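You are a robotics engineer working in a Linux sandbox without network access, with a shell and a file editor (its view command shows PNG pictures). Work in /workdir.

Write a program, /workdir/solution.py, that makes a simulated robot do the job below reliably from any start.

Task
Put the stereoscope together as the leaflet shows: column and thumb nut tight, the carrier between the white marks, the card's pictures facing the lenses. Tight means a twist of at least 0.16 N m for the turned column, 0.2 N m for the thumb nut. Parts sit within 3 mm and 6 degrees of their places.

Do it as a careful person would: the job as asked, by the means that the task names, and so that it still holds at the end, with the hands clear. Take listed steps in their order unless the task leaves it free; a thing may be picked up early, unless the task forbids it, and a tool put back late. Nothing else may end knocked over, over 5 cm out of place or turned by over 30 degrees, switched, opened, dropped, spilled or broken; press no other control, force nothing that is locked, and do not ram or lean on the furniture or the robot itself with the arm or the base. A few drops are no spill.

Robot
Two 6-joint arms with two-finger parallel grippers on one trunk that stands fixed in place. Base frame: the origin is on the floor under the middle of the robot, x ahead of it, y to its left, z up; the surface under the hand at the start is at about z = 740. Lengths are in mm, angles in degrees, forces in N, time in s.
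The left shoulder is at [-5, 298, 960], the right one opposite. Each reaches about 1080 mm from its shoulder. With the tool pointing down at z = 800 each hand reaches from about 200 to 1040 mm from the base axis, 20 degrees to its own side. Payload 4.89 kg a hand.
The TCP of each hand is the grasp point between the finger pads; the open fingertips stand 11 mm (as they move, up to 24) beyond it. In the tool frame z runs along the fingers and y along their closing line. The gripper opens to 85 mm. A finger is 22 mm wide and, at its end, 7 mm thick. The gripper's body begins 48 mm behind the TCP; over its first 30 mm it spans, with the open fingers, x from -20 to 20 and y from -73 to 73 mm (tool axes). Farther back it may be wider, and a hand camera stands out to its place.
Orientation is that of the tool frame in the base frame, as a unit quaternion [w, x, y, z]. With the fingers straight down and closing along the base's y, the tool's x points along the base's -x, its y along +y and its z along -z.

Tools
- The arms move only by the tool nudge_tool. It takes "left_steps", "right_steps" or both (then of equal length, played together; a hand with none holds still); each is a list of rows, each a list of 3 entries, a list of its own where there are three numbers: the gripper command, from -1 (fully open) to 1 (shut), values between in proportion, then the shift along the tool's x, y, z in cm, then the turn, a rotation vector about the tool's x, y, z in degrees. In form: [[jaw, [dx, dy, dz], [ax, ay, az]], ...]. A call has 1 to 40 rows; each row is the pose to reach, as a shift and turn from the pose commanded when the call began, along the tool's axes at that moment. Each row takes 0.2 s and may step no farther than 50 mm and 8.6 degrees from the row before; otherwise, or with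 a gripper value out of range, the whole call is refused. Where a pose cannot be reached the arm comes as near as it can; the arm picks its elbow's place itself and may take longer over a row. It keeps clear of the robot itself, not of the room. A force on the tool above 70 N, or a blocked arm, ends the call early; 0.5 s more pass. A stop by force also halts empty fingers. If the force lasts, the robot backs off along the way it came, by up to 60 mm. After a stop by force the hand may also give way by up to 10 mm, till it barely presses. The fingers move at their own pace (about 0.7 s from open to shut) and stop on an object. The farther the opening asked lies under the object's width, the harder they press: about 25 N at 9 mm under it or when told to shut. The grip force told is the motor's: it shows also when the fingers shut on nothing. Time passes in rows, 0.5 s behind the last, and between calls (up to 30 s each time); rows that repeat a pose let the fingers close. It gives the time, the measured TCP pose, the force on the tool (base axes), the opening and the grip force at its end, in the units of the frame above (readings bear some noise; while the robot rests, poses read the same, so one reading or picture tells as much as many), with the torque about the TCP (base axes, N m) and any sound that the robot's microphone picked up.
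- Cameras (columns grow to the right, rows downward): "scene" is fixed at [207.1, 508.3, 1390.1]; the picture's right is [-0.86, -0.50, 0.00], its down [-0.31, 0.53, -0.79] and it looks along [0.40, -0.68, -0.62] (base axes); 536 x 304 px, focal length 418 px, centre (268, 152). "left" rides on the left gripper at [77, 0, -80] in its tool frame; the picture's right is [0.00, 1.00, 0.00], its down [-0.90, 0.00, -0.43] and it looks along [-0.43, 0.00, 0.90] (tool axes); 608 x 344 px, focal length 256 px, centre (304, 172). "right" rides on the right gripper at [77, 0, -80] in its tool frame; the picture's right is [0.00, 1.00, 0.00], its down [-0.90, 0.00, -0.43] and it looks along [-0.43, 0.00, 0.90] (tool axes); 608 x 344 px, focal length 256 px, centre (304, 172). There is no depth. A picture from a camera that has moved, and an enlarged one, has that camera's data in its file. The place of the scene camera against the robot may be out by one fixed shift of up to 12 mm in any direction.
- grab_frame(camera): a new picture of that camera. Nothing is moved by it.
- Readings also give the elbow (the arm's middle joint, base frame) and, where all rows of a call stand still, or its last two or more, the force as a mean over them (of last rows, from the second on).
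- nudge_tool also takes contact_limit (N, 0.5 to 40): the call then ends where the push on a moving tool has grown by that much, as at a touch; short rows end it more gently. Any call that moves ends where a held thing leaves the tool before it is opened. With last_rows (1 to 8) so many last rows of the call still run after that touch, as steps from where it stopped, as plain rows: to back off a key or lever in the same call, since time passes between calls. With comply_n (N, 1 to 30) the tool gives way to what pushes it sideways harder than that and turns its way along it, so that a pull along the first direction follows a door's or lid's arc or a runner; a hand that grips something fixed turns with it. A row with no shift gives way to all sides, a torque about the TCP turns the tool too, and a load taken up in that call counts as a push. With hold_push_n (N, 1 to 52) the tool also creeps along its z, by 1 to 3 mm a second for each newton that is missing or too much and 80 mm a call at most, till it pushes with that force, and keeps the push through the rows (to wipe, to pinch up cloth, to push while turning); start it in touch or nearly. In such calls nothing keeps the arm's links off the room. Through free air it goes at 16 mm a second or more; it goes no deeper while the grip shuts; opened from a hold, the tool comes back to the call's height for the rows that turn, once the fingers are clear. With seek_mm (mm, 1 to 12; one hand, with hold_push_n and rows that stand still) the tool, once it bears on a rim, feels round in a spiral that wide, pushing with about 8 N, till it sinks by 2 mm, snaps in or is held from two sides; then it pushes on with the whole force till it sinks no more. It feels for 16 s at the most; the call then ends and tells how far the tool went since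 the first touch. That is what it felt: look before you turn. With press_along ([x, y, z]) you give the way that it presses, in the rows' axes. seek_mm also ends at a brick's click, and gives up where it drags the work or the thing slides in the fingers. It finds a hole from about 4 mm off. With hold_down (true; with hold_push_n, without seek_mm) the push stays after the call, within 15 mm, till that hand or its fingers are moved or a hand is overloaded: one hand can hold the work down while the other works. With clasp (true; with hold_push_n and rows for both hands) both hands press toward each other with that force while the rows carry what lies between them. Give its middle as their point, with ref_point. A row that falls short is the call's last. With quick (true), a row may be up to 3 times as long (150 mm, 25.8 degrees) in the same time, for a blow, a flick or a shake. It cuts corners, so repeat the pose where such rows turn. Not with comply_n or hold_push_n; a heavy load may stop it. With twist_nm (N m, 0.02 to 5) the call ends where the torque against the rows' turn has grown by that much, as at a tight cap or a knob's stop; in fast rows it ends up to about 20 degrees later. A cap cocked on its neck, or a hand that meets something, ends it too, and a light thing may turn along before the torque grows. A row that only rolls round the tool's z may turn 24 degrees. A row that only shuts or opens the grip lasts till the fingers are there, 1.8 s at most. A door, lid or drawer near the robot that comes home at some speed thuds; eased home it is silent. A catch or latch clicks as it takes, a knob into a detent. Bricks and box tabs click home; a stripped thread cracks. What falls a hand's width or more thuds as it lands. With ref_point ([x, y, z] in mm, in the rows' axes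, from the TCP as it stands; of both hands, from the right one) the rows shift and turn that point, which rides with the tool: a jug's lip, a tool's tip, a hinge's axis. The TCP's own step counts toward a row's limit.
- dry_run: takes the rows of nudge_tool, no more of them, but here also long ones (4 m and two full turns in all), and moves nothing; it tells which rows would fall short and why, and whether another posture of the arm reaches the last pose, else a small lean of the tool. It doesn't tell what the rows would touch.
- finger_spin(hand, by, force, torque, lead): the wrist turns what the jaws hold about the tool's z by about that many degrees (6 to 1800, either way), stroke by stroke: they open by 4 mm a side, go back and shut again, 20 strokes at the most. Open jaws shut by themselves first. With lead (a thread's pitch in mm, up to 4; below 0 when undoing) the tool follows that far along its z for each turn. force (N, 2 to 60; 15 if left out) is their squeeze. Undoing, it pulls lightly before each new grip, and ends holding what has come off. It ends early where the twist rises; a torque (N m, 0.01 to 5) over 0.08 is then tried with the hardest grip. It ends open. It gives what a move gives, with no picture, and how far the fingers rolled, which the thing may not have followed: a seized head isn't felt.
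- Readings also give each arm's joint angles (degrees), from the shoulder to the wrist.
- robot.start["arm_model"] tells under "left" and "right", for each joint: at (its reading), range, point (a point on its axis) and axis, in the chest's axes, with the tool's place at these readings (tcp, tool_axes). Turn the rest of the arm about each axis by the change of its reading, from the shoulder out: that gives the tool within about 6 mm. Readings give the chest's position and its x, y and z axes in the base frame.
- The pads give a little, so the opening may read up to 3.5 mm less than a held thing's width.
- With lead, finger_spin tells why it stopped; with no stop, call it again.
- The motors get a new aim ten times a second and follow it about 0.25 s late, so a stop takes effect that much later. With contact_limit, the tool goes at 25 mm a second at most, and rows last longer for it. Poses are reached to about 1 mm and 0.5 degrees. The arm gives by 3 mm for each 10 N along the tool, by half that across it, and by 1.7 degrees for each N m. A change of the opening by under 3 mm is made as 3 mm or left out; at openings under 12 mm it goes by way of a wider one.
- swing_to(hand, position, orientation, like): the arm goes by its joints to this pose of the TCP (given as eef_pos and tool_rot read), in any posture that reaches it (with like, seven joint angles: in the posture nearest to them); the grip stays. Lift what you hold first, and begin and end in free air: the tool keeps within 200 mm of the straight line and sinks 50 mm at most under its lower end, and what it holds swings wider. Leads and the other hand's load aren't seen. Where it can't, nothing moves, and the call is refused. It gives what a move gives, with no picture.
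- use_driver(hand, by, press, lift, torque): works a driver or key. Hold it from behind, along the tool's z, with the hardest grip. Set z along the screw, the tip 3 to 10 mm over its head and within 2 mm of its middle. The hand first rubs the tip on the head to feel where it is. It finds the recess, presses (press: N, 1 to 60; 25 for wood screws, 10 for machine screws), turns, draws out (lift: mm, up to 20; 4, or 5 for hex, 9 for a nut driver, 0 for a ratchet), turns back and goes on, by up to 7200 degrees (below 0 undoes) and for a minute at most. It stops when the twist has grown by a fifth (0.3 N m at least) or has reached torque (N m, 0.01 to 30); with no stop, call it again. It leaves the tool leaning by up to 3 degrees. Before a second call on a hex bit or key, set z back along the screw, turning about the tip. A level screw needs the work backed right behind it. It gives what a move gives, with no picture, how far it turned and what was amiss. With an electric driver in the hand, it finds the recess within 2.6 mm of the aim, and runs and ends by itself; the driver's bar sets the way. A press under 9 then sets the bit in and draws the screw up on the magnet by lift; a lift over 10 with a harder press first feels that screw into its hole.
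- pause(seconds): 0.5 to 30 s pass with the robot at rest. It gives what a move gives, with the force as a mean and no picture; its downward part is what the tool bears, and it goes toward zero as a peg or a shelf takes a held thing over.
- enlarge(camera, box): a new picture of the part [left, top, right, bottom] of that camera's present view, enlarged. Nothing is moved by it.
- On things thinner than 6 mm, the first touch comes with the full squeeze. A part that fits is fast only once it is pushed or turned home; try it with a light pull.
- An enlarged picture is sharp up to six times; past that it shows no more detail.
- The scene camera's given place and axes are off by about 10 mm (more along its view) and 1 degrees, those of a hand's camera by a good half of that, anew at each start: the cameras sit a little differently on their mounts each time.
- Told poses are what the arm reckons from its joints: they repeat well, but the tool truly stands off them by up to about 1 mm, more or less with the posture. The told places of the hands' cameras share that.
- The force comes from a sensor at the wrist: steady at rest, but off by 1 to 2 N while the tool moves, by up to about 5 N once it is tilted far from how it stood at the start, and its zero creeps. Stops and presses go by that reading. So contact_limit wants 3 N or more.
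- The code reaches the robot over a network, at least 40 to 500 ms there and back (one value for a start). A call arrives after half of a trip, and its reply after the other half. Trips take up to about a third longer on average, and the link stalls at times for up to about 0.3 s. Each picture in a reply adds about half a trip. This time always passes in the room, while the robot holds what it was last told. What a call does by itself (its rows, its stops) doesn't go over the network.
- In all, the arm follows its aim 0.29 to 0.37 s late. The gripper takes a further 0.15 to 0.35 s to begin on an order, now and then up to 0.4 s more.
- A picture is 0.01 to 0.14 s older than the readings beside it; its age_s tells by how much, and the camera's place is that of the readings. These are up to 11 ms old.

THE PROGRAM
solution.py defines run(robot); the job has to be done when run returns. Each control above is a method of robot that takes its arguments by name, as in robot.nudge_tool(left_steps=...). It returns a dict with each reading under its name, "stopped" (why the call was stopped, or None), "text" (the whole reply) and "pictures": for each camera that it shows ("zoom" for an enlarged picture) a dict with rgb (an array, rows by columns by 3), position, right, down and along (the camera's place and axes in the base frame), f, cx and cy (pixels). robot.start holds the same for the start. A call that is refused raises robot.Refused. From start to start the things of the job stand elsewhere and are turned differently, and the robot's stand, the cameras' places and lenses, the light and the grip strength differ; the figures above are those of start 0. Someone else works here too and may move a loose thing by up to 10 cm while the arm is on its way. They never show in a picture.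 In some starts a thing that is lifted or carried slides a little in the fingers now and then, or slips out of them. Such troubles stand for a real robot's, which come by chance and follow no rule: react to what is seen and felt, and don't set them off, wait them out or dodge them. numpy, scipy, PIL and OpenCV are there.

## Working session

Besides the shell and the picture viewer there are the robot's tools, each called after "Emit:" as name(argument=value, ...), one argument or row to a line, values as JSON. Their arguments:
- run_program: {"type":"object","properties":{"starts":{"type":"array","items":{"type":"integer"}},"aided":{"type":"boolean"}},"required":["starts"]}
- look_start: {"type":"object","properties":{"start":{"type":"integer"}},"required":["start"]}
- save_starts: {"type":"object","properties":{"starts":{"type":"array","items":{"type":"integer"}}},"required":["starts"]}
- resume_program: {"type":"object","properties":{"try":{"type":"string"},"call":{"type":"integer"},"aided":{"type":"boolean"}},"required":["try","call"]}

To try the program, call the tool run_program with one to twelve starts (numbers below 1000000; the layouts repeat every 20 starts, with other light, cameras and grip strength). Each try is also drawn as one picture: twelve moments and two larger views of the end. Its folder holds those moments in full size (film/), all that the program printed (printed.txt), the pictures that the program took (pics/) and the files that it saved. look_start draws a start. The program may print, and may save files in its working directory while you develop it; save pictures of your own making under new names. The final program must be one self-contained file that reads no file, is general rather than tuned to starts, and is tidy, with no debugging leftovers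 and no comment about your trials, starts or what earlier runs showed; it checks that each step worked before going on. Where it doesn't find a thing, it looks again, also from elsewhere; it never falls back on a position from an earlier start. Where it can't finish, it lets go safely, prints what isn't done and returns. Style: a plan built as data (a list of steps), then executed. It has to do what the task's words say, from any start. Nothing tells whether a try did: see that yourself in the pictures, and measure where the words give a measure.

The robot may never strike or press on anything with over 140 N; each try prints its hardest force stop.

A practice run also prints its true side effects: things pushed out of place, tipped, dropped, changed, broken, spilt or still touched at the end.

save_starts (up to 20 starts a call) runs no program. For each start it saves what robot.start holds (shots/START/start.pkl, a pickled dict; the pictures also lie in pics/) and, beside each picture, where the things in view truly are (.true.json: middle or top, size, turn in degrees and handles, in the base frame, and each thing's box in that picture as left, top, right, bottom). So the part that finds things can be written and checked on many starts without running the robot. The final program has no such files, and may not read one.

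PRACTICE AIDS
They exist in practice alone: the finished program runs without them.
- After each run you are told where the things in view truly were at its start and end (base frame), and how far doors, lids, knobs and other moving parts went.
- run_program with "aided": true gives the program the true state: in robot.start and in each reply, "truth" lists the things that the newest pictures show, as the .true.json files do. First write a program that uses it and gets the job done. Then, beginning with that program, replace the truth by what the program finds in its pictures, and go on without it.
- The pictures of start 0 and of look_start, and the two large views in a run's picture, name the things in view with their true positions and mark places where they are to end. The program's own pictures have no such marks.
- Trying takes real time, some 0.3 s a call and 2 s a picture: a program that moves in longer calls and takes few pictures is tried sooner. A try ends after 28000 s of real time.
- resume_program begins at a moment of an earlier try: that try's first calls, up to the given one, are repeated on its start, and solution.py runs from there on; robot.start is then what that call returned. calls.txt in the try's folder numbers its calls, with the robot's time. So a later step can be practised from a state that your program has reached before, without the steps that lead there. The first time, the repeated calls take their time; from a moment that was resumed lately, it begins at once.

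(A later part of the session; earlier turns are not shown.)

```bash
cd /workdir; ls dev/src; wc -l dev/src/*; cat dev/mk.py; cat dev/fk.sh; cat dev/sum.sh
```

```text
10_geom.py
15_parts.py
20_vision.py
25_hand.py
30_search.py
40_room.py
50_bench.py
60_job.py
   265 dev/src/10_geom.py
   201 dev/src/15_parts.py
   275 dev/src/20_vision.py
   266 dev/src/25_hand.py
   244 dev/src/30_search.py
   328 dev/src/40_room.py
   306 dev/src/50_bench.py
   410 dev/src/60_job.py
  2295 total
# mk.py [-o out] [experiment.py ...] [state.pkl]  -> solution.py ; mk.py final
import sys,glob,pickle
a=sys.argv[1:]; out='/workdir/solution.py'
if a[:1]==['-o']: out=a[1]; a=a[2:]
s=''.join(open(f).read() for f in sorted(glob.glob('/workdir/dev/src/[0-9]*.py')))
if a!=['final']:
    s+=open('/workdir/dev/harness.py').read()
    for f in a: s+=open(f).read() if f.endswith('.py') else f'\nBLOB={open(f,"rb").read()!r}\n'
open(out,'w').write(s); compile(s,'s','exec')
#!/bin/bash
# fk.sh layouts...  (two at a time)
cp /tmp/sol.py /tmp/sol_$$.py
printf '%s\n' "$@" | xargs -P ${P:-2} -I{} sh -c "rm -rf /tmp/fake{}; OMP_NUM_THREADS=1 timeout 1500 python3 /workdir/dev/fake.py {} /tmp/sol_$$.py > /tmp/f{}.txt 2>&1"
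for n in "$@"; do tail -n 12 /tmp/f$n.txt; done
#!/bin/bash
# short digest of a run's log
grep -v "^    call" $1/log.txt | grep ">>>>\|find_fallen\|lower\|feel\|fits.*False\|====\|####\|grip#\|stages\|drag\|bearing\|take:" | cut -c1-${W:-215} | sed 's/  */ /g; s/-0\. /0 /g; s/ 0\. / 0 /g'
```

```bash
cd /workdir; cat dev/src/60_job.py
```

```text
# ----------------------------------------------------------------------------------------------------------------
# The job
# ----------------------------------------------------------------------------------------------------------------

# Rounds of places (x, y, bearing) from which the table is looked over; the later ones are for what is still missing.
LOOKOUTS = [[(450, -150, 0), (450, -350, 0), (700, -320, 0), (790, -280, -20), (720, -250, -90), (720, -20, 60),
             (620, 150, -80), (450, 60, 0)],
            [(420, -60, -100), (400, -280, 100), (560, -380, -50), (600, -200, 120), (800, -120, 0), (700, 100, 20)]]
LARGEST_FIRST = ['foot', 'holder', 'leaflet', 'rail', 'hood', 'nut', 'column', 'carrier', 'board', 'fin', 'card',
                 'lens 1', 'lens 2']
# Rounds of offsets at which a part is tried on its seat; its grip and its base are looked at before each round.
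TRIALS = [[(0, 0)],
          [(0, 0), (0.9, 0), (-0.9, 0), (0, 0.7), (0, -0.7)],
          [(0, 0), (1.8, 0), (-1.8, 0), (0, 1.4), (0, -1.4)],
          [(1, 1), (-1, -1), (1, -1), (-1, 1), (0, 0)]]
ATTEMPTS = 16


class Job(Bench):
    """Carries out the plan, and keeps track of the steps that are done."""

    def __init__(self, robot):
        super().__init__(robot)
        self.done, self.bearing, self.surveyed, self.handled = [], 0.0, False, None

    @property
    def pending(self):
        return next((step for step in PLAN if step not in self.done), None)

    def seat(self, step):
        return seat_of(step, self.bodies, self.bearing)

    def survey(self):
        """Finds everything that is not yet fitted, and the foot with what is."""
        if not self.right.pads:
            wall = Scan([self.right.first_view]).wall()
            self.room.wall = wall + 10 if wall else min(-500.0, self.right.pose[1, 3] - 90)
            self.calibrate(self.right)
        fitted = [name for name in STEPS if STEPS[name] in self.done or self.is_up(STEPS[name])]
        missing = sorted((name for name in LARGEST_FIRST if name not in fitted), key=lambda name: name == self.handled)
        views = []
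        for lookouts in LOOKOUTS:
            self.right.set_fingers(0)
            for x, y, bearing in lookouts:
                lookout = shift(x, y, 1100) @ turn(z=bearing) @ DOWN
                self.travel(self.right, [shift(-inward, inward) @ lookout for inward in (0, 60, 120)])
                views.append(self.picture(self.right))
            scan = Scan(views)
            self.room.wall = scan.wall() or self.room.wall
            self.room.front = self.room.front or Scan(views, (180, -450), (420, 100)).front() or 0.0
            for source in (None, scan):
                for name in list(missing):
                    if self.find(name, views, source, fitted, missing):
                        missing.remove(name)
            if not self.room.fences:
                guesses = [Guess(body, views, standing(body))
                           for body in self.bodies.values() if body.kind != 'leaflet']
                fit(self.right.pads + guesses, (3, 2, 1.2), self.right.mount)
            if not missing:
                break
        if 'leaflet' in self.bodies and not self.room.fences:
            self.room.fence_in()
        if not set(missing) <= self.bodies.keys():
            raise Trouble('not found: ' + ', '.join(missing))
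        if self.handled in missing and apart(self.bodies[self.handled].pose, self.seat(STEPS[self.handled])) < 60:
            self.bodies[self.handled].pose = self.seat(STEPS[self.handled])
        self.surveyed = True

    def find(self, name, views, scan, fitted, missing):
        """Searches the views for one thing, and notes where it is; tells whether it was found.

        Without a scan it is only looked for where it was.
        """
        kind, earlier = name.split()[0], self.bodies.get(name)
        if scan is None and (earlier is None or name == self.handled):
            return False
        known = [body for other, body in self.bodies.items() if other not in missing]
        for view in views:
            view.screens[:-1] = known
        allowed = functools.partial(self.room.has_space_for, known=known)
        poses = ([earlier.pose] if earlier else []) + (self.room.slots(kind, known) if scan else [])
        poses += [self.seat(STEPS[name])] if name == self.handled else []
        find = unmoved = best_find([Body(SHAPES[kind], pose, kind) for pose in poses], views, allowed, 0.1)
        if scan and (name == self.handled or not find.sure):
            groups = [candidates([scan.places(kind, rest)], views, allowed)
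                      for rest in range(kind == 'card', len(rests(kind)))]
            find = max(find, best_find(itertools.chain(*groups), views, allowed), key=lambda f: f.rank)
        moved = not unmoved.likely or apart(find.body.pose, unmoved.body.pose) > 5
        if scan and earlier and kind in HOLDS and (moved or name == self.handled):
            find = self.find_fallen(earlier, find, views, known, allowed)
        if not (find.likely if scan else find.sure):
            return False
        if is_flat_card(kind, find.body.pose):
            find.body = read_card(find.body, views, (earlier or find.body).pose)
        body = self.bodies[name] = replace(find.body, pose=straightened(kind, find.body.pose))
        if name == 'foot' and earlier and apart(body.pose, earlier.pose) > 3:
            self.move_along(fitted, shift(*(body.pose - earlier.pose)[:2, 3]))
        if name == 'foot' and 'rail' in fitted:
            self.follow_rail(views)
        return True

    def find_fallen(self, part, find, views, known, allowed):
        """Looks closely where a part was last, and where it now seems to be: it may lie on or against other things."""
        if find.sure and find.edges > (0.65 if min(b.clearance(find.body.balls()) for b in known) > 15 else 0.77):
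            return find
        props = [body for body in self.bodies.values() if body is not part]
        tops = [body.pose[2, 3] + top for body in known if (top := dict(holder=16, rail=12).get(body.kind))]

        def borne(body):
            points = body.balls()
            rests_on_table = points[:, 2].min() < TABLE + 2 and not is_askew(body.kind, body.pose)
            return (rests_on_table or min(prop.clearance(points) for prop in props) < 6) and allowed(body)

        best, seeming = Find(None), [find.body] if find.likely else []
        for spot in [part] + [body for body in seeming if apart(body.pose, part.pose) > 60]:
            middle, close = spot.middle[:2], []
            with contextlib.suppress(Trouble), self.room.wary():
                close = self.look_round(self.right, circle(part.shape.radius + 20, TABLE + 30, *middle), 4, margin=60)
            for view in close:
                view.screens[:-1] = known
            close += sorted(views, key=lambda view: norm(view.pixels(spot.middle) - view.centre))[:4]
            scans = [Scan(close, middle - 170, middle + 170, floor, known) for floor in [TABLE] + tops]
            streams = [scan.places(part.kind, posture) for scan in scans for posture in range(len(postures(part.kind)))]
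            bodies = [body for body in seeming if apart(body.pose, spot.pose) <= 60]
            bodies += candidates(streams, close, borne, 10)
            best = max(best, best_find(bodies, close, allowed, eager=False), key=lambda f: f.rank)
            if best.sure:
                break
        return best

    def move_along(self, names, change):
        for name in names:
            self.bodies[name].pose = change @ self.bodies[name].pose

    def follow_rail(self, views):
        """Finds which way the rail points on the column, and turns what stands on it along."""
        rail, axis = self.bodies['rail'], self.bodies['column'].pose
        scan = Scan(views, axis[:2, 3] - 200, axis[:2, 3] + 200, seat_height('rail'))
        near = itertools.islice((body for _, body in scan.places('rail') if apart(body.pose, axis) < 35), 3)
        bearings = [heading(body.pose[:3, 0]) + side for body in near for side in (0, 180)]
        bearings.append(heading(rail.pose[:3, 0]))
        trials = [replace(rail, pose=seat_of(STEPS['rail'], self.bodies, bearing)) for bearing in bearings]
        views = [view.without(rail) for view in views]
        share, best = max(((locate(trial, views, MOUNTED, 5), trial) for trial in trials), key=lambda r: r[0])
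        if share < 0.4:
            raise Trouble('the rail does not show on the column')
        pose = levelled(best.pose, seat_height('rail'))
        self.move_along([step.part for step in PLAN[3:] if step in self.done], pose @ inv(rail.pose))
        rail.pose, self.bearing = pose, heading(pose[:3, 0])

    def choose_bearing(self):
        """The way the rail is to point so that every part can be put on with the least trouble."""

        def cost(bearing):
            bodies, total = {name: replace(body) for name, body in self.bodies.items()}, 0.0
            for step in PLAN[1:]:
                part, seat = bodies[step.part], seat_of(step, bodies, bearing)
                others = [body for body in bodies.values() if body is not part] + self.room.fences
                fixed = [bodies[name] for name in ('leaflet', 'holder', 'card') if bodies[name] is not part]
                grasp = self.room.grasp(part, [seat], step.rise, others)
                detour = grasp or self.room.grasp(part, [seat], step.rise, others, start=seat)
                total += grasp.cost if grasp else detour.cost + 4 if detour else 50
                total += max(0.0, 38 - self.room.clearance(part.balls(seat), fixed)) / 4
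                way_up = np.vstack([part.balls(raised(part.pose, height)) for height in (60, 100, 140)])
                aloft = [body for body in others if body.pose[2, 3] > TABLE + 90]
                total += 3 * (self.room.clearance(way_up, aloft) < 20)
                if grasp and aloft:
                    hand = placed(grasp.start @ grasp.tool, hand_balls(grasp.hold.approach))
                    total += max(0.0, 20 - min(body.clearance(hand) for body in aloft)) / 10
                if step.part == 'nut':
                    bodies['rail'].pose = bodies['rail'].pose @ turn(z=-8)
                part.pose = seat
            return total

        costs = np.array([cost(bearing) for bearing in range(0, 360, 20)])
        return 20.0 * np.argmin(costs + 0.3 * np.minimum(np.roll(costs, 1) + np.roll(costs, -1), 60))

    def is_up(self, step):
        """Whether the step's part was last seen at its place, well seated or not."""
        base_stands = step.base in self.bodies and (step.base not in STEPS or STEPS[step.base] in self.done)
        if step.part not in self.bodies or not base_stands:
            return False
        pose, seat = self.bodies[step.part].pose, self.bodies[step.base].pose @ shift(*step.seat)
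        return apart(pose, seat) < 25 and pose[2, 3] > seat_height(step.part) - 8

    def own_seat(self, step):
        """The seat of a part that is up; what can turn about the column's axis keeps its heading."""
        return seat_of(step, self.bodies, heading(self.bodies[step.part].pose[:3, 0]))

    def fits(self, step, slack=2.4):
        distance, twist = gap(self.own_seat(step), self.bodies[step.part].pose)
        return distance < slack and twist < 4.5

    def observe(self, step, views):
        """Finds how a part that is up sits, with more views if these leave doubt; tells whether it is there at all."""
        part = self.bodies[step.part]
        for more in (0, 2):
            added = self.look_round(self.right, sights(part), more, [view.tool for view in views[-2:]])
            views = views + added
            seen = [view.without(part) for view in added or views]
            find = examine(replace(part, pose=self.own_seat(step)), seen, MOUNTED, 2)
            other = examine(part, seen, FREE, 8)
            find = other if other.edges > find.edges + 0.08 else find
            pose = straightened(part.kind, find.body.pose)
            seat = seat_of(step, self.bodies, heading(pose[:3, 0]))
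            pose = min((pose @ t for t in likenesses(part.kind)), key=lambda likeness: gap(likeness, seat)[1])
            if find.likely and (more or max(gap(pose, seat)) < 2):
                part.pose = pose
                return True
        return False

    def measure(self, name, views, reach=6.0):
        """Fits a part that is in its place to close views."""
        body = self.bodies[name]
        confirm(body, views, STANDING if name == 'foot' else MOUNTED, reach)
        body.pose = levelled(body.pose, seat_height(name))

    def look_at_base(self, step):
        """Measures the part on which the step's part is to sit; returns the views."""
        base, spot = self.bodies[step.base], self.seat(step)[:3, 3]
        first = step.base == 'foot'
        views = self.look_round(self.right, sights(base, spot, 50 if step.base == 'rail' else 110), 3 if first else 2)
        self.measure(step.base, views)
        if first:
            fit(self.right.pads + [Guess(base, views, STANDING)], (1.5, 1, 0.7), self.right.mount)
            self.measure(step.base, views, 2)
        return views

    def look_at_part(self, part, grasp, spread):
        """Measures a part before it is taken, from another side than the hand will come; returns the views."""
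        if not grasp.arm.pads:
            self.calibrate(grasp.arm)
        views = self.look_round(grasp.arm, sights(part), 1, [grasp.start @ grasp.tool])
        find = examine(part, views, spread, 8)
        if not find.likely:
            views += self.look_round(grasp.arm, sights(part), 1, [views[0].tool], margin=25)
            find = examine(part, views, spread, 16)
        if not find.likely:
            raise Trouble(f'the {part.kind} is not where it was')
        part.pose = find.body.pose
        return views

    def fetch(self, part, plan, spread):
        """Takes a part in the way that plan() gives, planning anew if it has moved; returns the grasp, if any."""
        for _ in range(3):
            grasp, before = plan(), part.pose
            if grasp is None:
                return None
            views = self.look_at_part(part, grasp, spread)
            if max(gap(before, part.pose)) < 3.5:
                self.take(part, replace(grasp, start=part.pose @ inv(before) @ grasp.start), views, spread)
                return grasp
        raise Trouble(f'the {part.kind} is somewhere else at each look')

    def stages(self, step):
        """Poses to which the step's part can be brought now, and from which it takes the fewest moves to its seat."""
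        part, others = self.bodies[step.part], self.room.others(self.bodies[step.part])
        seats = [self.seat(step)]
        places = [p for p in self.room.stands(part) if self.room.grasp(part, seats, step.rise, others, start=p)]
        if not places:
            raise Trouble(f'no way was found to bring the {part.kind} to its place')
        places += [place @ tilt for place in places for tilt in TIPPED.get(part.kind, ())]
        ground = self.room.open_ground(part)
        lying = [ground @ turn(z=yaw) @ rest for rest in rests(part.kind)[1:] for yaw in range(0, 360, 45)]
        for _ in range(2):
            if self.room.grasp(part, places, 30, others, fitting=False):
                break
            places = [p for p in lying if self.room.grasp(part, places, 30, others, fitting=False, start=p)]
        return places

    def restage(self, step):
        """Moves a part that lies badly, or out of the right arm's reach, toward where it can be taken for fitting.

        If no hand can get round it, it is slid into the open, or a flat card to the table's edge.
        """
        part, places = self.bodies[step.part], self.stages(step)

        def plan():
            return self.room.grasp(part, places, 30, self.room.others(part), fitting=False)

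        if plan() is None:
            self.slide(part, *self.room.sweep(part, [self.seat(step)], step.rise) or self.room.drag(part))
            self.surveyed = False
        elif grasp := self.fetch(part, plan, standing(part)):
            self.lift_off(grasp.arm, 30)
            self.set_down(grasp.arm, grasp.end)
            part.pose, self.surveyed = grasp.end, not is_askew(part.kind, grasp.end)

    def put_in(self, step, end, views):
        """Carries the held part over its seat, looks at both, and lowers it until it is in."""
        arm, part, base = self.right, self.right.load.body, self.bodies[step.base]
        relative = inv(base.pose) @ end
        witness = 'foot' if step.base == 'column' else step.base
        for trial, offsets in enumerate(TRIALS):
            waiting = base.pose @ shift(step.berth, 0, step.rise) @ relative
            self.check_grip(arm, waiting)
            if step.twist and angle(arm.load.grip[:3, 2], -UP) > 2.5:
                raise Trouble(f'the {part.kind} has tilted in the fingers')
            self.go(arm, [waiting @ inv(arm.load.grip)], contact_limit=6)
            views = views + [self.picture(arm, sights(self.bodies[witness], end[:3, 3], 65))]
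            try:
                self.measure(witness, views, 2)
            except Trouble:
                views = self.look_at_base(step)
                continue
            seat = levelled(base.pose @ relative, end[2, 3])
            if self.room.room_at(arm, seat @ inv(arm.load.grip), arm.opening, self.room.others()) < 0:
                raise Trouble(f'the {part.kind} has slid too far in the fingers')
            if self.insert(arm, seat, step.depth, step.slack, offsets):
                return
            if witness == 'foot' and trial > 1 and self.feel(arm, seat, step.depth, step.slack):
                return
        raise Trouble(f'the {part.kind} does not go in')

    def perform(self, step):
        """One step of the plan, or a move that prepares it; tells whether the step is done."""
        arm, part, up, self.handled = self.right, self.bodies[step.part], self.is_up(step), step.part
        if step.part == 'rail' and not up:
            self.bearing = self.choose_bearing()

        def plan():
            return self.room.grasp(part, [self.seat(step)], step.rise, self.room.others(part))

        views = self.look_at_base(step) if up or plan() else []
        if up and not self.observe(step, views):
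            part.pose, self.handled = levelled(part.pose, TABLE), None
            raise Trouble(f'the {part.kind} is not on the {step.base}')
        seated = up and (self.fits(step, step.slack) if step.twist else self.fits(step))
        if seated and not step.twist:
            return True
        grasp = views and self.fetch(part, plan, FREE if up else standing(part))
        if not grasp:
            self.restage(step)
            return False
        end, rolls = grasp.end, None
        if step.twist:
            position = (end @ grasp.tool)[:3, 3]
            rolls = self.room.rolls(arm, position, grasp.hold.width + 9, self.room.others())
            end = arm.rolled(position, -UP, rolls[0]) @ inv(grasp.tool)
        if not seated:
            self.lift_off(arm, step.rise)
            self.put_in(step, end, views)
        if step.twist:
            self.screw(arm, end, step.twist, rolls)
        self.release(arm, grasp.hold.approach)
        self.check(step)
        return True

    def check(self, step):
        """Looks whether the part that was just let go sits as it should."""
        part = self.bodies[step.part]
        if not self.observe(step, [self.picture(self.right, sights(part))]):
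            raise Trouble(f'the {part.kind} does not show on the {step.base}')
        if not self.fits(step):
            raise Trouble(f'the {part.kind} does not sit well')
        if step.part == 'nut':
            self.follow_rail(self.look_round(self.right, sights(self.bodies['rail']), 2, margin=50))

    def inspect(self):
        """Looks the whole stereoscope over, and takes back the steps whose parts do not sit as they should."""
        views = []
        for names, count in ((('hood', 'board', 'fin', 'nut'), 2), (('carrier', 'card'), 2), (('card',), 1)):
            views += self.look_round(self.right, np.vstack([sights(self.bodies[name]) for name in names]), count)
        self.measure('rail', views)
        self.done = PLAN[:3] + [step for step in PLAN[3:] if self.observe(step, views) and self.fits(step)]

    def work(self):
        """Goes through the plan, then inspects the result; after a mishap it finds everything anew and goes on."""
        attempts = collections.Counter()
        while True:
            step = self.pending
            attempts[step] += 1
            if attempts[step] > ATTEMPTS:
                return
            try:
                if not self.surveyed:
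                    self.free_hands()
                    self.survey()
                if step is None:
                    self.inspect()
                    if len(self.done) == len(PLAN):
                        return
                elif self.perform(step):
                    self.done.append(step)
                    self.room.tried.clear()
            except Trouble as trouble:
                print(f'{step.part if step else "inspection"}: {trouble}')
                self.surveyed = False

    def free_hands(self):
        for arm in self.room.arms:
            with contextlib.suppress(Trouble):
                self.let_go(arm)

    def finish(self):
        """Clears the hands away and tells how far the job got."""
        self.free_hands()
        for arm in self.room.arms:
            with contextlib.suppress(Trouble):
                self.park(arm)
        left = [step.part for step in PLAN if step not in self.done]
        print('Not done: ' + ', '.join(left) if left else 'The stereoscope is put together.')


def run(robot):
    job = Job(robot)
    try:
        job.work()
    finally:
        job.finish()
```

```bash
cd /workdir; cat dev/src/40_room.py; cat dev/src/15_parts.py
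```

```text
# ----------------------------------------------------------------------------------------------------------------
# Planning: free ways, grips and viewpoints
# ----------------------------------------------------------------------------------------------------------------

NEIGHBOURS = Shape([box((-700, 300), (30, 700), (0, 40), 'air'), box((-700, 300), (160, 700), (0, 130), 'air'),
                    box((0, 300), (100, 700), (0, 270), 'air')], spacing=200)
OVER_TABLE = Shape([box(1200, 1200, (0, 90), 'air')], spacing=500)
OVER_RAIL = Shape([box((-150, 170), 65, (0, 95), 'air')], spacing=200)
PARKED = dict(left=shift(380, 380, 1130) @ DOWN, right=shift(380, -340, 1130) @ DOWN)


def space(a, b):
    """The least distance between two sets of balls."""
    return (cdist(a[:, :3], b[:, :3]) - a[:, 3:] - b[:, 3]).min()


@dataclass
class Grasp:
    """How an arm takes a part (the part then lying at start), and the pose in which it is to leave it."""
    arm: Arm
    hold: Hold
    lean: float
    tool: np.ndarray
    start: np.ndarray
    end: np.ndarray
    cost: float


class Room:
    """What stands on the table, and where the arms may go."""
    HOVER, TRANSIT, SNUG, SAG = 70.0, 105.0, 1.4, 25.0
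    # The room wanted on a way, at best and at least: from things, from the other arm, and under a load that has slid.
    MARGINS = (13.5, 13.5, 3), (6, 13.5, -10)

    def __init__(self, arms):
        self.arms, self.bodies, self.fences = arms, {}, []
        self.wall, self.front, self.back = -1000.0, 0.0, 1200.0
        self.tried = collections.Counter()

    def fence_in(self):
        """Keeps the arms out of the place to the left of the parts, and from behind the leaflet."""
        leaflet = self.bodies['leaflet'].balls()
        left = max(body.balls()[:, 1].max() for body in self.bodies.values())
        self.fences = [Body(NEIGHBOURS, shift(leaflet[:, 0].min(), left, TABLE))]
        self.back = leaflet[:, 0].max() + 10

    @contextlib.contextmanager
    def wary(self):
        """For a while, keeps the arms out of all places where a lost part may stand: on the table and on the rail."""
        fences, rails = self.fences, [body for body in self.bodies.values() if body.kind == 'rail']
        self.fences = fences + [Body(OVER_TABLE, shift(z=TABLE))] + [Body(OVER_RAIL, rail.pose) for rail in rails]
        try:
            yield
        finally:
            self.fences = fences

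    def other(self, arm):
        return self.arms[1 - self.arms.index(arm)]

    def others(self, *left_out):
        busy = list(left_out) + [arm.load.body for arm in self.arms if arm.load]
        return [body for body in self.bodies.values() if body not in busy] + self.fences

    def clearance(self, balls, bodies):
        low, high = (balls[:, :3] - balls[:, 3:]).min(0), (balls[:, :3] + balls[:, 3:]).max(0)
        near = [b for b in bodies if norm(np.clip(b.middle, low, high) - b.middle) < b.shape.radius + 40]
        table = (np.maximum(balls[:, 2] - TABLE, self.front - balls[:, 0]) - balls[:, 3]).min()
        return min([table, low[1] - self.wall - 10, self.back - high[0]] + [body.clearance(balls) for body in near])

    def room_at(self, arm, pose, opening, bodies, cargo=()):
        """How much room there is round an arm, its hand and its cargo (balls in the tool frame) at a pose."""
        links = arm.links(pose)
        if links is None:
            return -100.0
        hand = placed(pose, np.vstack([hand_balls(round(opening)), *cargo]))
        return min(self.clearance(links, bodies) - 3, self.clearance(hand, bodies))

    def room_below(self, arm, pose, bodies):
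        """How much room would be left round the arm's load at a pose if it slid down in the fingers."""
        return self.clearance(placed(raised(pose, -self.SAG), arm.cargo), bodies) if arm.load else 40.0

    def route(self, arm, goal):
        """Poses that lead the arm and what it holds to the goal, or None."""
        bodies, cargo = self.others(), arm.cargo
        still = self.other(arm).bulk(self.other(arm).pose)

        def room(pose):
            return np.array([self.room_at(arm, pose, arm.opening, bodies, [cargo]), space(arm.bulk(pose), still),
                             self.room_below(arm, pose, bodies)])

        def above(pose, height):
            pose = raised(pose, max(0.0, height - pose[2, 3]))
            inward = unit((arm.base - pose[:3, 3]) * (1, 1, 0))
            return next((p for p in (shift(*inward * d) @ pose for d in range(0, 200, 20)) if arm.links(p) is not None),
                        pose)

        def wanted(pose):
            return np.min([margins] + [least for at, least in ends if apart(at, pose) < 80], 0)

        if room(goal)[0] < -2:
            return None
        start = above(arm.pose, 0)
        ends = [(pose, np.maximum(room(pose), (-20, -20, -50)) - 1.5) for pose in (start, goal)]
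        hanging = np.vstack([hand_balls(round(arm.opening)), cargo])
        low = max(TABLE + self.TRANSIT + pose[2, 3] - placed(pose, hanging)[:, 2].min() for pose in (start, goal))
        low = low if apart(start, goal) > 120 else 0.0
        top = max(start[2, 3], goal[2, 3], low)
        centre = arm.rolled(np.array([560, arm.base[1] * 0.45, 1120]), -UP, (arm.roll(start) + arm.roll(goal)) / 2)
        detours = [[above(start, h), above(goal, h)] for h in (low, top, top + 40, top + 90, top + 150, top + 220)]
        detours += [[above(start, h), centre, above(goal, h)] for h in (top + 40, 1060, 1130)]
        backed = [pose @ shift(z=-100) for pose in (start, goal)]
        detours += [[backed[0], above(backed[0], h), above(backed[1], h), backed[1]] for h in (top + 90, top + 220)]
        detours += [[shift(*way) @ start, above(shift(*way) @ start, h), above(goal, h)]
                    for distance in (50, 100) for way in circle(distance, 0, sides=8) for h in (top + 10, top + 90)]
        for margins, detour in itertools.product(self.MARGINS, detours):
            corners = [start] + detour + [goal]
            legs = [(a, b) for a, b in zip(corners, corners[1:]) if max(gap(a, b)) > 0.5] or [(start, goal)]
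            if all((room(pose) >= wanted(pose)).all() for a, b in legs for pose in arm.swing(a, b, 16, 6)):
                legs = [(arm.pose, start)] + legs if apart(arm.pose, start) > 1 else legs
                return [pose for a, b in legs for pose in arm.swing(a, b, *((36, 7) if arm.load else (44, 14))) + [b]]
        return None

    def crowds(self, arm, pose):
        """Whether an arm would come too near the other, parked one on its way down to a pose."""
        parked = self.other(arm).bulk(PARKED[self.other(arm).side])
        return space(arm.bulk(raised(pose @ shift(z=-self.HOVER), 170)), parked) < 15

    def handling_cost(self, arm, hold, tool, part, pose, rise, bodies):
        """The cost of gripping or releasing a part at a pose and moving it up from there, or None if that won't go."""
        at = straightened(part.kind, pose) @ tool
        lean, slant, least = angle(at[:3, 2], -UP), abs(at[2, 1]), 40.0
        if lean > 62 or (slant > 0.62 and not hold.prise) or any(arm.links(raised(at, h)) is None for h in (0, rise)):
            return None
        if self.crowds(arm, at):
            return None
        itself = [] if hold.inside else [replace(part, pose=pose)]
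        checks = [(at, hold.approach, bodies + itself), (at, hold.width, bodies)]
        checks += [(at @ shift(z=-self.HOVER * share), hold.approach, bodies) for share in (1, 0.5)]
        checks += [(raised(at, rise * share), hold.width, bodies) for share in (0.5, 1)]
        for there, opening, near in checks:
            least = min(least, self.room_at(arm, there, opening, near))
            if least < self.SNUG:
                return None
        return lean / 60 + max(0.0, lean - 45) / 25 + 3 * slant + (arm.roll(at) / 200) ** 2 + max(0.0, 5 - least) / 20

    def grasp(self, part, ends, rise, bodies, fitting=True, start=None):
        """The best way to bring a part from where it lies to one of the poses in ends, or None.

        Fitting is left to the right arm, and to the holds that are made for it. Ways that were tried count as worse.
        """
        start, turns, best = part.pose if start is None else start, likenesses(part.kind), None
        holds = [hold for hold in HOLDS[part.kind]
                 if (hold.fitting or not fitting) and (not hold.prise or is_flat_card(part.kind, start))]
        options = [(hold.cost + hold.fitting * abs(lean) / 60 + (arm.side == 'left')
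                    + 0.3 * self.tried[arm, hold, lean], arm, hold, lean, flip)
                   for arm in self.arms[:1 if fitting else 2] for hold in holds
                   for lean in hold.leans for flip in (SIDES if len(turns) == 1 else [1])]
        for cost, arm, hold, lean, flip in sorted(options, key=lambda option: option[0]):
            if best and cost > best.cost - 0.3:
                break
            tool, chosen = hold.tool(lean, flip), []
            for poses, there in (([start], hold.way_in(tool)[0]), (ends, tool)):
                rated = [(self.handling_cost(arm, hold, there, part, p @ t, rise, bodies), p @ t)
                         for p in poses for t in turns]
                rated = [r for r in rated if r[0] is not None]
                if not rated:
                    break
                chosen.append(min(rated, key=lambda r: r[0]))
            else:
                total = cost + chosen[0][0] + chosen[1][0]
                if not best or total < best.cost:
                    best = Grasp(arm, hold, lean, tool, chosen[0][1], chosen[1][1], total)
        return best

    def rolls(self, arm, position, opening, bodies):
        """The widest range over which the last joint can turn a hand that points down there."""
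        free = [(self.room_at(arm, arm.rolled(position, -UP, roll), opening, bodies) > self.SNUG, roll)
                for roll in range(-160, 161, 10)]
        runs = [[roll for _, roll in run] for is_free, run in itertools.groupby(free, lambda f: f[0]) if is_free]
        widest = max(runs, key=len, default=[])
        if len(widest) < 8:
            raise Trouble('there is no room to turn the hand')
        return widest[0], widest[-1]

    def open_ground(self, part):
        """A place on the table for the part, with much room round it."""
        taken = np.vstack([body.balls() for body in self.others(part)])[:, :2]
        grid = np.array(list(itertools.product(range(440, 741, 20), np.arange(self.wall + 240, 60, 20))))
        room = cdist(grid, taken).min(1) - part.shape.radius
        return shift(*grid[np.argmax(np.minimum(room, 70) - 0.08 * norm(grid - (570, -150), axis=1))], TABLE)

    def can_slide(self, arm, opening, poses, bodies):
        """Whether a hand can come down on the first of the poses, go through them all and draw back from the last."""
        hovers = [raised(poses[end], 13) @ shift(z=-self.HOVER * share) for end in (0, -1) for share in (0, 0.5, 1)]
        return (all(self.room_at(arm, pose, opening, bodies) > 5 for pose in hovers)
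                and not any(self.crowds(arm, poses[end]) for end in (0, -1))
                and all(self.room_at(arm, pose, opening, bodies) > self.SNUG for pose in poses))

    def drag(self, part):
        """How to slide a cramped part into the open: an arm, its opening, and its poses with the tips on the part."""
        bodies, balls = self.others(part), part.balls()
        taken = np.vstack([apply(body.pose, body.shape.skin[::5]) for body in bodies if body not in self.fences])
        room = np.clip(min(body.clearance(balls) for body in bodies), -1, 3) - 2

        def openness(way):
            points = balls[:, :3] + way
            free = cdist(points, taken, w=(1, 1, 0.05)).min()
            return (min(70, free, (points[:, 1].min() - self.wall) / 2, points[:, 0].min() - 360)
                    - 0.1 * norm(way) - 0.08 * norm(points[:, :2].mean(0) - (570, -150)))

        ways = sorted(np.vstack([circle(distance, 0, sides=16) for distance in (60, 100, 150)]), key=openness)[:-25:-1]
        ways = [way for way in ways if all(body.clearance(balls + np.r_[way * share, 0]) > room
                                           for share in np.linspace(0.1, 1, 10) for body in bodies)]
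        top = apply(part.pose, part.shape.skin[part.shape.skin_normals @ part.pose[2, :3] > 0.85])
        spots = top[np.argsort(norm(top[:, :2] - part.middle[:2], axis=1))][::1 + len(top) // 14]
        options = itertools.product(spots, (0, 30, 45, 58), self.arms)
        for spot, lean, arm in sorted(options, key=lambda o: (self.tried[o[1:]] // 2, o[2].side == 'left')):
            for bearing, roll in itertools.product(range(0, 360, 30), (0, 180, 90, -90) if lean else [0]):
                axes = turn(z=bearing) @ turn(y=lean) @ DOWN @ turn(z=roll)
                tips = placed(axes, hand_balls(0)[hand_balls(0)[:, 3] == 1])[:, :3] - UP
                pose = shift(*spot - tips[tips[:, 2] < tips[:, 2].min() + 0.3].mean(0)) @ axes
                bears = part.clearance(placed(raised(pose, 3), hand_balls(0))) > 0
                for way in ways[:6] if bears and self.can_slide(arm, 0, [pose], bodies) else ():
                    if self.can_slide(arm, 0, [pose] + between(pose, shift(*way) @ pose, 20), bodies):
                        self.tried[lean, arm] += 1
                        return arm, 0, [pose, shift(*way) @ pose]
        raise Trouble(f'there is no way to get at the {part.kind}')

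    def sweep(self, card, ends, rise):
        """Like drag, but it brings one end of a flat card over the table's front edge; None if that won't go."""
        arm, bodies, start, opening = self.arms[0], self.others(card), floor_under(card.kind, card.pose), 80
        if not is_flat_card(card.kind, card.pose) or start[2, 3] > TABLE + 4:
            return None
        start, lying = levelled(start, TABLE), inv(start) @ card.pose
        goals = [shift(self.front + 24, y, TABLE) @ turn(z=90 * side) for y in range(-450, 101, 50) for side in SIDES]
        goals = [goal for goal in goals if self.grasp(card, ends, rise, bodies, start=goal @ lying)]
        corners = [start[:2, 3], *itertools.product(np.arange(self.front + 70, 800, 70), range(-520, 101, 70))]
        ways = [(start, frame((*corner, TABLE), pose[:3, :3]), goal) for goal in goals for corner in corners
                for pose in (start, start @ from_vector(to_vector(inv(start) @ goal) / 2), goal)]

        def effort(way):
            """The card turns with the fingertips only while it also travels."""
            legs = [gap(*way[:2]), gap(*way[1:])]
            return sum(length + 2 * swing + 2 * max(0.0, 3.5 * swing - length) for length, swing in legs)

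        for way, flip in itertools.product(sorted(ways, key=effort), (0, 180)):
            tool = shift(y=32 * way[2][0, 1], z=fingertip(opening) + 2) @ turn(z=flip) @ DOWN
            poses = [start] + between(*way[:2], 20) + between(*way[1:], 20)
            if (self.can_slide(arm, opening, [pose @ tool for pose in poses], bodies)
< truncated lines 250-263 >
...nts = body.balls()
        slotted = any(apart(slot, body.pose) < 8 and abs(slot - body.pose)[2, 3] < 4
                      for slot in self.slots(body.kind, []))
        solid = [other for other in known if body.kind != 'foot' and not (slotted and other.kind == 'holder')]
        return (points[:, 1].min() > self.wall - 10 and points[:, 0].max() < 1200 and points[:, 2].min() > TABLE - 7
                and body.middle[0] > self.front
                and (body.kind != 'leaflet' or points[:, 0].min() > 700)
                and not any(overlap(body, other) for other in solid + self.fences))

    def stands(self, part):
        """Upright poses in which a part can be put aside."""
        if part.kind == 'card':
            return self.slots('card', [])[:1]
        ground = self.open_ground(part)
        return [ground @ turn(z=yaw) for yaw in range(0, 360 // TURNS.get(part.kind, 1), 30)]

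    def showing_places(self, arm, near):
        """Tool poses near a given one at which the held part hangs over, and shows against, the bare table."""
        bodies, cargo = self.others(), arm.cargo

        def cost(pose):
            points, total = apply(pose, cargo[:, :3]), gap(pose, near)[0] / 450
            for eye, weight in (((pose @ CAMERA)[:3, 3], 1.0), (raised(pose, 1000)[:3, 3], 0.4)):
                behind = eye + (points - eye) * (eye[2] - TABLE - 1) / np.maximum(eye[2] - points[:, 2:], 10)
                total += weight * hidden(behind, eye, bodies).mean()
            return total

        ways = [way for height in (15, 60) for r in (0, 50, 100) for way in circle(r, height, sides=8 if r else 1)]
        poses = sorted((shift(*way) @ near for way in ways), key=cost)
        return (pose for pose in poses if self.room_at(arm, pose, arm.opening, bodies, [cargo]) > 18
                and self.room_below(arm, pose, bodies) > 5)

    def viewpoints(self, arm, points, earlier=()):
        """Tool poses from which the arm's camera sees the points well and from a new side, the best first.

        A thin upright thing is best seen on its face.
        """
        middle = (points.min(0) + points.max(0)) / 2
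        distance = max(210.0, 1.5 * norm(points - middle, axis=1).max())
        bodies, rated = self.others(), []
        face = np.linalg.eigh(np.cov(points[:, :2].T))[1][:, 0]
        face *= np.ptp(points[:, :2] @ face) < 10
        sought = np.c_[points, np.zeros(len(points))][::5]
        screens = [body for body in self.bodies.values() if body.clearance(sought) > 1.2]

        def slant(tool):
            sideways = unit(middle - (tool @ CAMERA)[:3, 3]) * (1, 1, 0)
            return sideways / max(0.43, norm(sideways))

        for bearing, lean, extra in itertools.product(range(0, 360, 30), (0, -20, 16), (0, 80, 160)):
            axes = turn(z=bearing) @ DOWN @ turn(y=lean)
            along = (axes @ CAMERA)[:3, 2]
            eye = middle - along * (distance + extra)
            pose = shift(*(eye - (axes @ CAMERA)[:3, 3])) @ axes
            if arm.links(pose) is not None:
                pairs = [(slant(pose), slant(tool)) for tool in earlier]
                novelty = min([0.7 * abs(np.cross(a, b)[2]) + 0.15 * norm(a - b) ** 2 for a, b in pairs] + [1.1])
                effort = abs(arm.roll(pose) - arm.roll(arm.pose)) / 400 + abs(lean) / 100 + extra / 200
                effort += 0.6 * (novelty < 0.03)
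                merit = novelty + 1.5 * abs(along[:2] @ face) - 2 * hidden(points, eye, screens).mean()
                rated.append((effort - merit, pose))
        for _, pose in sorted(rated, key=lambda r: r[0]):
            if self.room_at(arm, pose, arm.opening, bodies, [arm.cargo]) > 15:
                yield pose


# ----------------------------------------------------------------------------------------------------------------
# The parts. Each has its origin in the middle of its underside, z up and x along the rail, from the hood to the card.
# ----------------------------------------------------------------------------------------------------------------

SIDES = (-1, 1)
HOOD_X, BOARD_X, FIN_X, CARRIER_X = -118.0, -85.0, -53.0, 100.0
PINS = [(x, side * 9.0) for x in (HOOD_X, BOARD_X) for side in SIDES] + [(FIN_X + side * 10, 0) for side in SIDES]
LENS_Y, CARD_HEIGHT = 31.0, 89.0


def mirrored(low, high):
    return [(low, high), (-high, -low)]


def oval(x, half_width, half_height):
    a = np.arange(40) * 2 * np.pi / 40
    c, s = np.cos(a).round(9), np.sin(a).round(9)
    y, z = half_width * np.sign(c) * abs(c) ** 0.55, half_height * np.sign(s) * abs(s) ** 0.55
    return np.c_[np.full(40, x), y, 37 + z]


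def make_shapes():
    foot = Shape([lathe([(59.5, 0), (59.5, 11), (51, 16), (21, 24)], 'iron', sides=48),
                  lathe([(19, 24), (18, 26)], 'iron'),
                  lathe([(4, 26), (4, 37), (3.2, 38)], 'steel', sides=16)], spacing=2.0)
    column = Shape([lathe([(18.3, 0), (18.3, 7), (13, 13)], 'wood'),
                    lathe([(13, 13), (13, 16), (16, 29), (16, 51), (10.7, 78)], 'wood'),
                    lathe([(10.7, 78), (15, 86), (15, 94)], 'wood'),
                    lathe([(3.8, 94), (3.8, 117), (3, 118)], 'brass', sides=16)])
    marks = [line for x in (79, 81, 119, 121) for line in painted([(x, -15, 12), (x, 15, 12)], UP)]
    rail = Shape([box((-140, 160), 16, (0, 12), 'wood', 0.5)]
                 + [lathe([(2.3, 12), (2.3, 19), (1.3, 22)], 'brass', x, y, 12) for x, y in PINS],
                 marks + painted(circle(4.5, 12, sides=16), UP, True), spacing=2.0)
    nut = Shape([lathe([(13.3, 3), (13.3, 13), (12.5, 14)], 'brass'), lathe([(9, 0), (9, 3)], 'brass')],
                painted(circle(4.2, 14, sides=16), UP, True))
    hood = Shape([Piece(np.vstack([oval(x, 61, 24.5) for x in (-17.5, 23.5)]), 'tin'),
                  Piece(np.vstack([oval(x, 61, 24.5) for x in (-23.5, -17.5)]), 'felt'),
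                  box(20, 20, (0, 13), 'wood', 0.5)], spacing=2.0)
    board = Shape([box(10.5, 60, (0, 12), 'wood', 0.5), box(7, 60, (12, 20), 'wood', 0.5),
                   box(7, 13.5, (20, 74), 'wood', 0.5)]
                  + [box(7, y, (20, 74), 'wood', 0.5) for y in mirrored(48.5, 60)]
                  + [box(x, y, (20, 74), 'wood', 0.3) for x in mirrored(3.5, 7)
                     for y in mirrored(13.5, 17.5) + mirrored(44.5, 48.5)])
    window = [circle(12.8, 0, sides=24)[:, [2, 0, 1]] + (side * 3, 0, 19) for side in SIDES]
    lens = Shape([box(3, 17, (0, 66), 'brass', 0.5)],
                 [line for ring, side in zip(window, SIDES) for line in painted(ring, (side, 0, 0), True)])
    lens.skin_materials[(abs(lens.skin[:, 0]) > 2.9) & (norm(lens.skin[:, 1:] - (0, 19), axis=1) < 12.8)] = 'glass'
    arch = [(side * (7 + 12 * np.cos(a)), y, 48 + 12 * np.sin(a))
            for side in SIDES for y in (-3, 3) for a in np.linspace(0, np.pi / 2, 7)]
    fin = Shape([box(19, 9, (0, 12), 'wood', 0.5),
                 Piece(arch + list(itertools.product((-19, 19), (-3, 3), [12])), 'wood', 0.5)])
    clip = [(1.5, 24), (4.4, 24), (4.4, 58), (4, 58), (1.5, 50)]
    carrier = Shape([box(11, 96, (12, 24), 'wood', 0.8)]
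                    + [box(19, y, (0, 12), 'wood', 0.8) for y in mirrored(17, 24)]
                    + [Piece([(side * x, y, z) for x, z in clip for y in ys], 'brass')
                       for side in SIDES for ys in mirrored(79.5, 85.5)]
                    + [box(4, y, (24, 46), 'brass') for y in mirrored(91, 94)], spacing=2.0)
    card = Shape([box(0.8, 89, (0, CARD_HEIGHT), 'pasteboard')], spacing=2.5)
    holder = Shape([box(52, 98, (0, 16), 'beech')], spacing=3.0)
    leaflet = Shape([Piece([(x, side * 210, z) for side in SIDES for x, z in ((0, 0), (153, 265), (193, 0))], 'paper')],
                    spacing=8.0)
    return dict(leaflet=leaflet, foot=foot, column=column, rail=rail, nut=nut, hood=hood, board=board,
                lens=lens, fin=fin, carrier=carrier, card=card, holder=holder)


SHAPES = make_shapes()

# The hues of each material against those of the table, and how much they vary.
COLOURS = dict(wood=((0.32, 0.21, -0.75), (0.12, 0.12, 0.5)), brass=((0.24, 0.70, -0.6), (0.12, 0.22, 0.5)),
               beech=((0.21, 0.31, -0.25), (0.07, 0.10, 0.4)), iron=((0.05, 0.06, -0.75), (0.08, 0.10, 0.35)),
               tin=((0.04, 0.04, 0.3), (0.07, 0.10, 0.6)), felt=((0.50, 0.03, -0.3), (0.18, 0.12, 0.6)),
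               paper=((0.06, 0.06, 0.35), (0.08, 0.10, 0.4)), pasteboard=((0.14, 0.28, -0.2), (0.2, 0.25, 0.5)))


@dataclass(frozen=True)
class Hold:
    """A way to grip a part: a point of it, the closing line, the width there and how far the tips go past the point.

    A leaning hand is set back sideways by aside, so that the lower corners of its pads take a part that lies flat.
    Inside tells that one finger goes into the part's hollow. Prise is the angle by which one finger raises the
    overhanging top edge of a flat card, about its other edge, before the fingers close.
    """
    point: tuple
    closing: tuple
    width: float
    reach: float
    cost: float = 0.0
    leans: tuple = (0, 12, -12, 24, -24, 36, -36)
    fitting: bool = True
    aside: float = 0.0
    inside: bool = False
    prise: float = 0.0

    @property
    def approach(self):
        """The opening with which the fingers come and go."""
        return round(max(self.width + 14, 34 if self.prise else 20))

    def tool(self, lean, flip):
        """The tool's pose in the part's frame, leaning about the closing line."""
        y = np.array(self.closing, float) * flip
        z = Rotation.from_rotvec(np.array(self.closing, float) * lean, degrees=True).apply(Y if y[2] else -UP)
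        offset = z * (self.reach - fingertip(self.width)) - np.cross(self.closing, z) * self.aside * np.sign(lean)
        return frame(self.point + offset, np.c_[np.cross(y, z), y, z])

    def way_in(self, tool):
        """The poses of a tool in the unmoved part's frame, from where its fingers come round it to where they close."""
        edge = [apply(turn(y=self.prise * share), (0, 0, CARD_HEIGHT)) for share in np.linspace(-0.1, 0.74, 13)]
        return [shift(*point - edge[-1]) @ turn(y=self.prise) @ tool for point in edge] if self.prise else [tool]


def turning(point, closing, width, reach, aside=0.0, leans=(30, 38, 45, 52, 60, 75, 90)):
    """A hold with which a part that has fallen over can be moved, and turned by a quarter about the closing line."""
    return Hold(point, closing, width, reach, 1.0, tuple(side * lean for lean in leans for side in SIDES), False, aside)


X, Y, Z = (1, 0, 0), (0, 1, 0), (0, 0, 1)
HOLDS = dict(
    column=[Hold((0, 0, 75), Y, 30, 18, leans=(0,)),
            turning((0, 0, 42), Y, 32, 8, leans=(0, 15, 30, 45, 52, 60, 75, 90))],
    rail=[Hold((x, 0, 8), Y, 32, reach, abs(x - 12) / 60 + (5.5 - reach) / 10)
          for x in (12, 35, -15, 60) for reach in (5.5, 3, 0.5)]
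    + [Hold((x, side * 10, 6), Z, 12, 5, 1.0, (90 + side * 90,), False) for x in (12, 60, -20) for side in SIDES],
    nut=[Hold((0, 0, 9), Y, 26.5, 5.5, leans=(0,)), turning((0, 0, 8), Y, 26.5, 3, -4, (0, 15, 30, 38, 45, 52, 90)),
         turning((0, 0, 6), Y, 26.5, 3, 4, (128, 135, 142, 150, 180))],
    hood=[Hold((0, 0, 60), X, 47, reach, (26 - reach) / 60) for reach in (26, 14)]
    + [Hold((end * 23.5, side * 58.5, 37), Y, 5, 8, 1.0, tuple(end * a for a in (45, 38, 52, 135)), False, inside=True)
       for end in SIDES for side in SIDES],
    board=[Hold((0, 0, 69), X, 14, reach, (5 - reach) / 5) for reach in (5, 3, 1)]
    + [turning((0, 0, 44), Y, 35, 5.5, 5.5)],
    lens=[Hold((0, 0, 60), X, 6, reach, (11 - reach) / 30) for reach in (11, 4, 2, 0)]
    + [turning((0, 0, 33), Y, 34, 1.5, 9), turning((0, 0, 56), Y, 34, 8, leans=(0, 15, 30))],
    fin=[Hold((0, 0, 46), Y, 6, reach, (12 - reach) / 30) for reach in (12, 4)]
    + [turning((0, 0, 24), X, 38, 4.5, 6), turning((0, 0, 36), Y, 6, 6)],
    carrier=[Hold((0, y, 19), X, 22, reach, abs(y) / 60 + (4.5 - reach) / 5)
             for y, reach in ((0, 4.5), (0, 2), (42, 4.5), (-42, 4.5))]
    + [turning((0, side * 86.75, 44), Y, 14.5, 4, 5, (46, 50, 54, 58, 62, 90, 108)) for side in SIDES],
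    card=[Hold((0, y, 78), X, 1.6, reach, abs(y) / 60 + (20 - reach) / 30) for y in (0, 30, -30) for reach in (20, 10)]
    + [Hold((0, y, 78), X, 1.6, 10, 1.0, (0,), prise=side * 40) for y in (0, 50, -50) for side in SIDES])
TURNS = dict(column=12, nut=12, foot=12, board=2, lens=2, fin=2, carrier=2, holder=2)
SLOTS = dict(lens=[(-35, 45, 6), (-35, -45, 6)], card=[(35, 0, 6)])
# The sides onto which a part can fall, and tilted poses from which it tips upright when it is let go.
FALLS = dict(column=[X], nut=[X, Z], rail=[Y, (0, -1, 0), (0, 2, 1), (0, -2, 1)], hood=[X, (-1, 0, 0), Z], board=[X],
             lens=[X], fin=[Y, X], carrier=[X], card=[X, (-1, 0, 0)])
TIPPED = dict(rail=[shift(y=side * 16) @ turn(x=-side * 55) @ shift(y=-side * 16) for side in SIDES])


def likenesses(kind):
    """The turns about its upright axis that leave a part looking the same."""
    count = TURNS.get(kind, 1)
    return [turn(z=360 * i / count) for i in range(count)]


@dataclass(frozen=True)
class Step:
    """A step of the leaflet: a part goes down by depth onto its base, where it then sits at seat.

    Twist is the torque that it is to be tightened to; berth is how far along the rail it keeps off on its way there.
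    """
    part: str
    base: str
    seat: tuple
    depth: float
    twist: float = 0.0
    berth: float = 0.0

    @property
    def rise(self):
        """How far above its seat or its resting place the part is clear of it."""
        return max(self.depth + 14, 30)

    @property
    def slack(self):
        """How far above its seat the part may seem to stop when it has gone in, on its thread or after a slide."""
        return self.depth - (2 if self.twist else 3 if self.depth < 30 else 13)


PLAN = [Step('column', 'foot', (0, 0, 26), 12, twist=0.16),
        Step('rail', 'column', (0, 0, 94), 24),
        Step('nut', 'column', (0, 0, 106), 12, twist=0.2),
        Step('hood', 'rail', (HOOD_X, 0, 12), 10),
        Step('board', 'rail', (BOARD_X, 0, 12), 10, berth=6),
        Step('lens 1', 'board', (0, LENS_Y, 20), 54),
        Step('lens 2', 'board', (0, -LENS_Y, 20), 54),
        Step('fin', 'rail', (FIN_X, 0, 12), 10, berth=5),
        Step('carrier', 'rail', (CARRIER_X, 0, 0), 12),
        Step('card', 'carrier', (0, 0, 24), 34)]
STEPS = {step.part: step for step in PLAN}
PITCH = 1.25


def seat_height(name):
    return seat_height(STEPS[name].base) + STEPS[name].seat[2] if name in STEPS else TABLE


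def seat_of(step, bodies, bearing):
    """The pose that a step's part is to have; what can turn about the column's axis gets the given bearing."""
    seat = levelled(bodies[step.base].pose @ shift(*step.seat), seat_height(step.part))
    return shift(*seat[:3, 3]) @ turn(z=bearing) if step.base in ('foot', 'column') else seat
```

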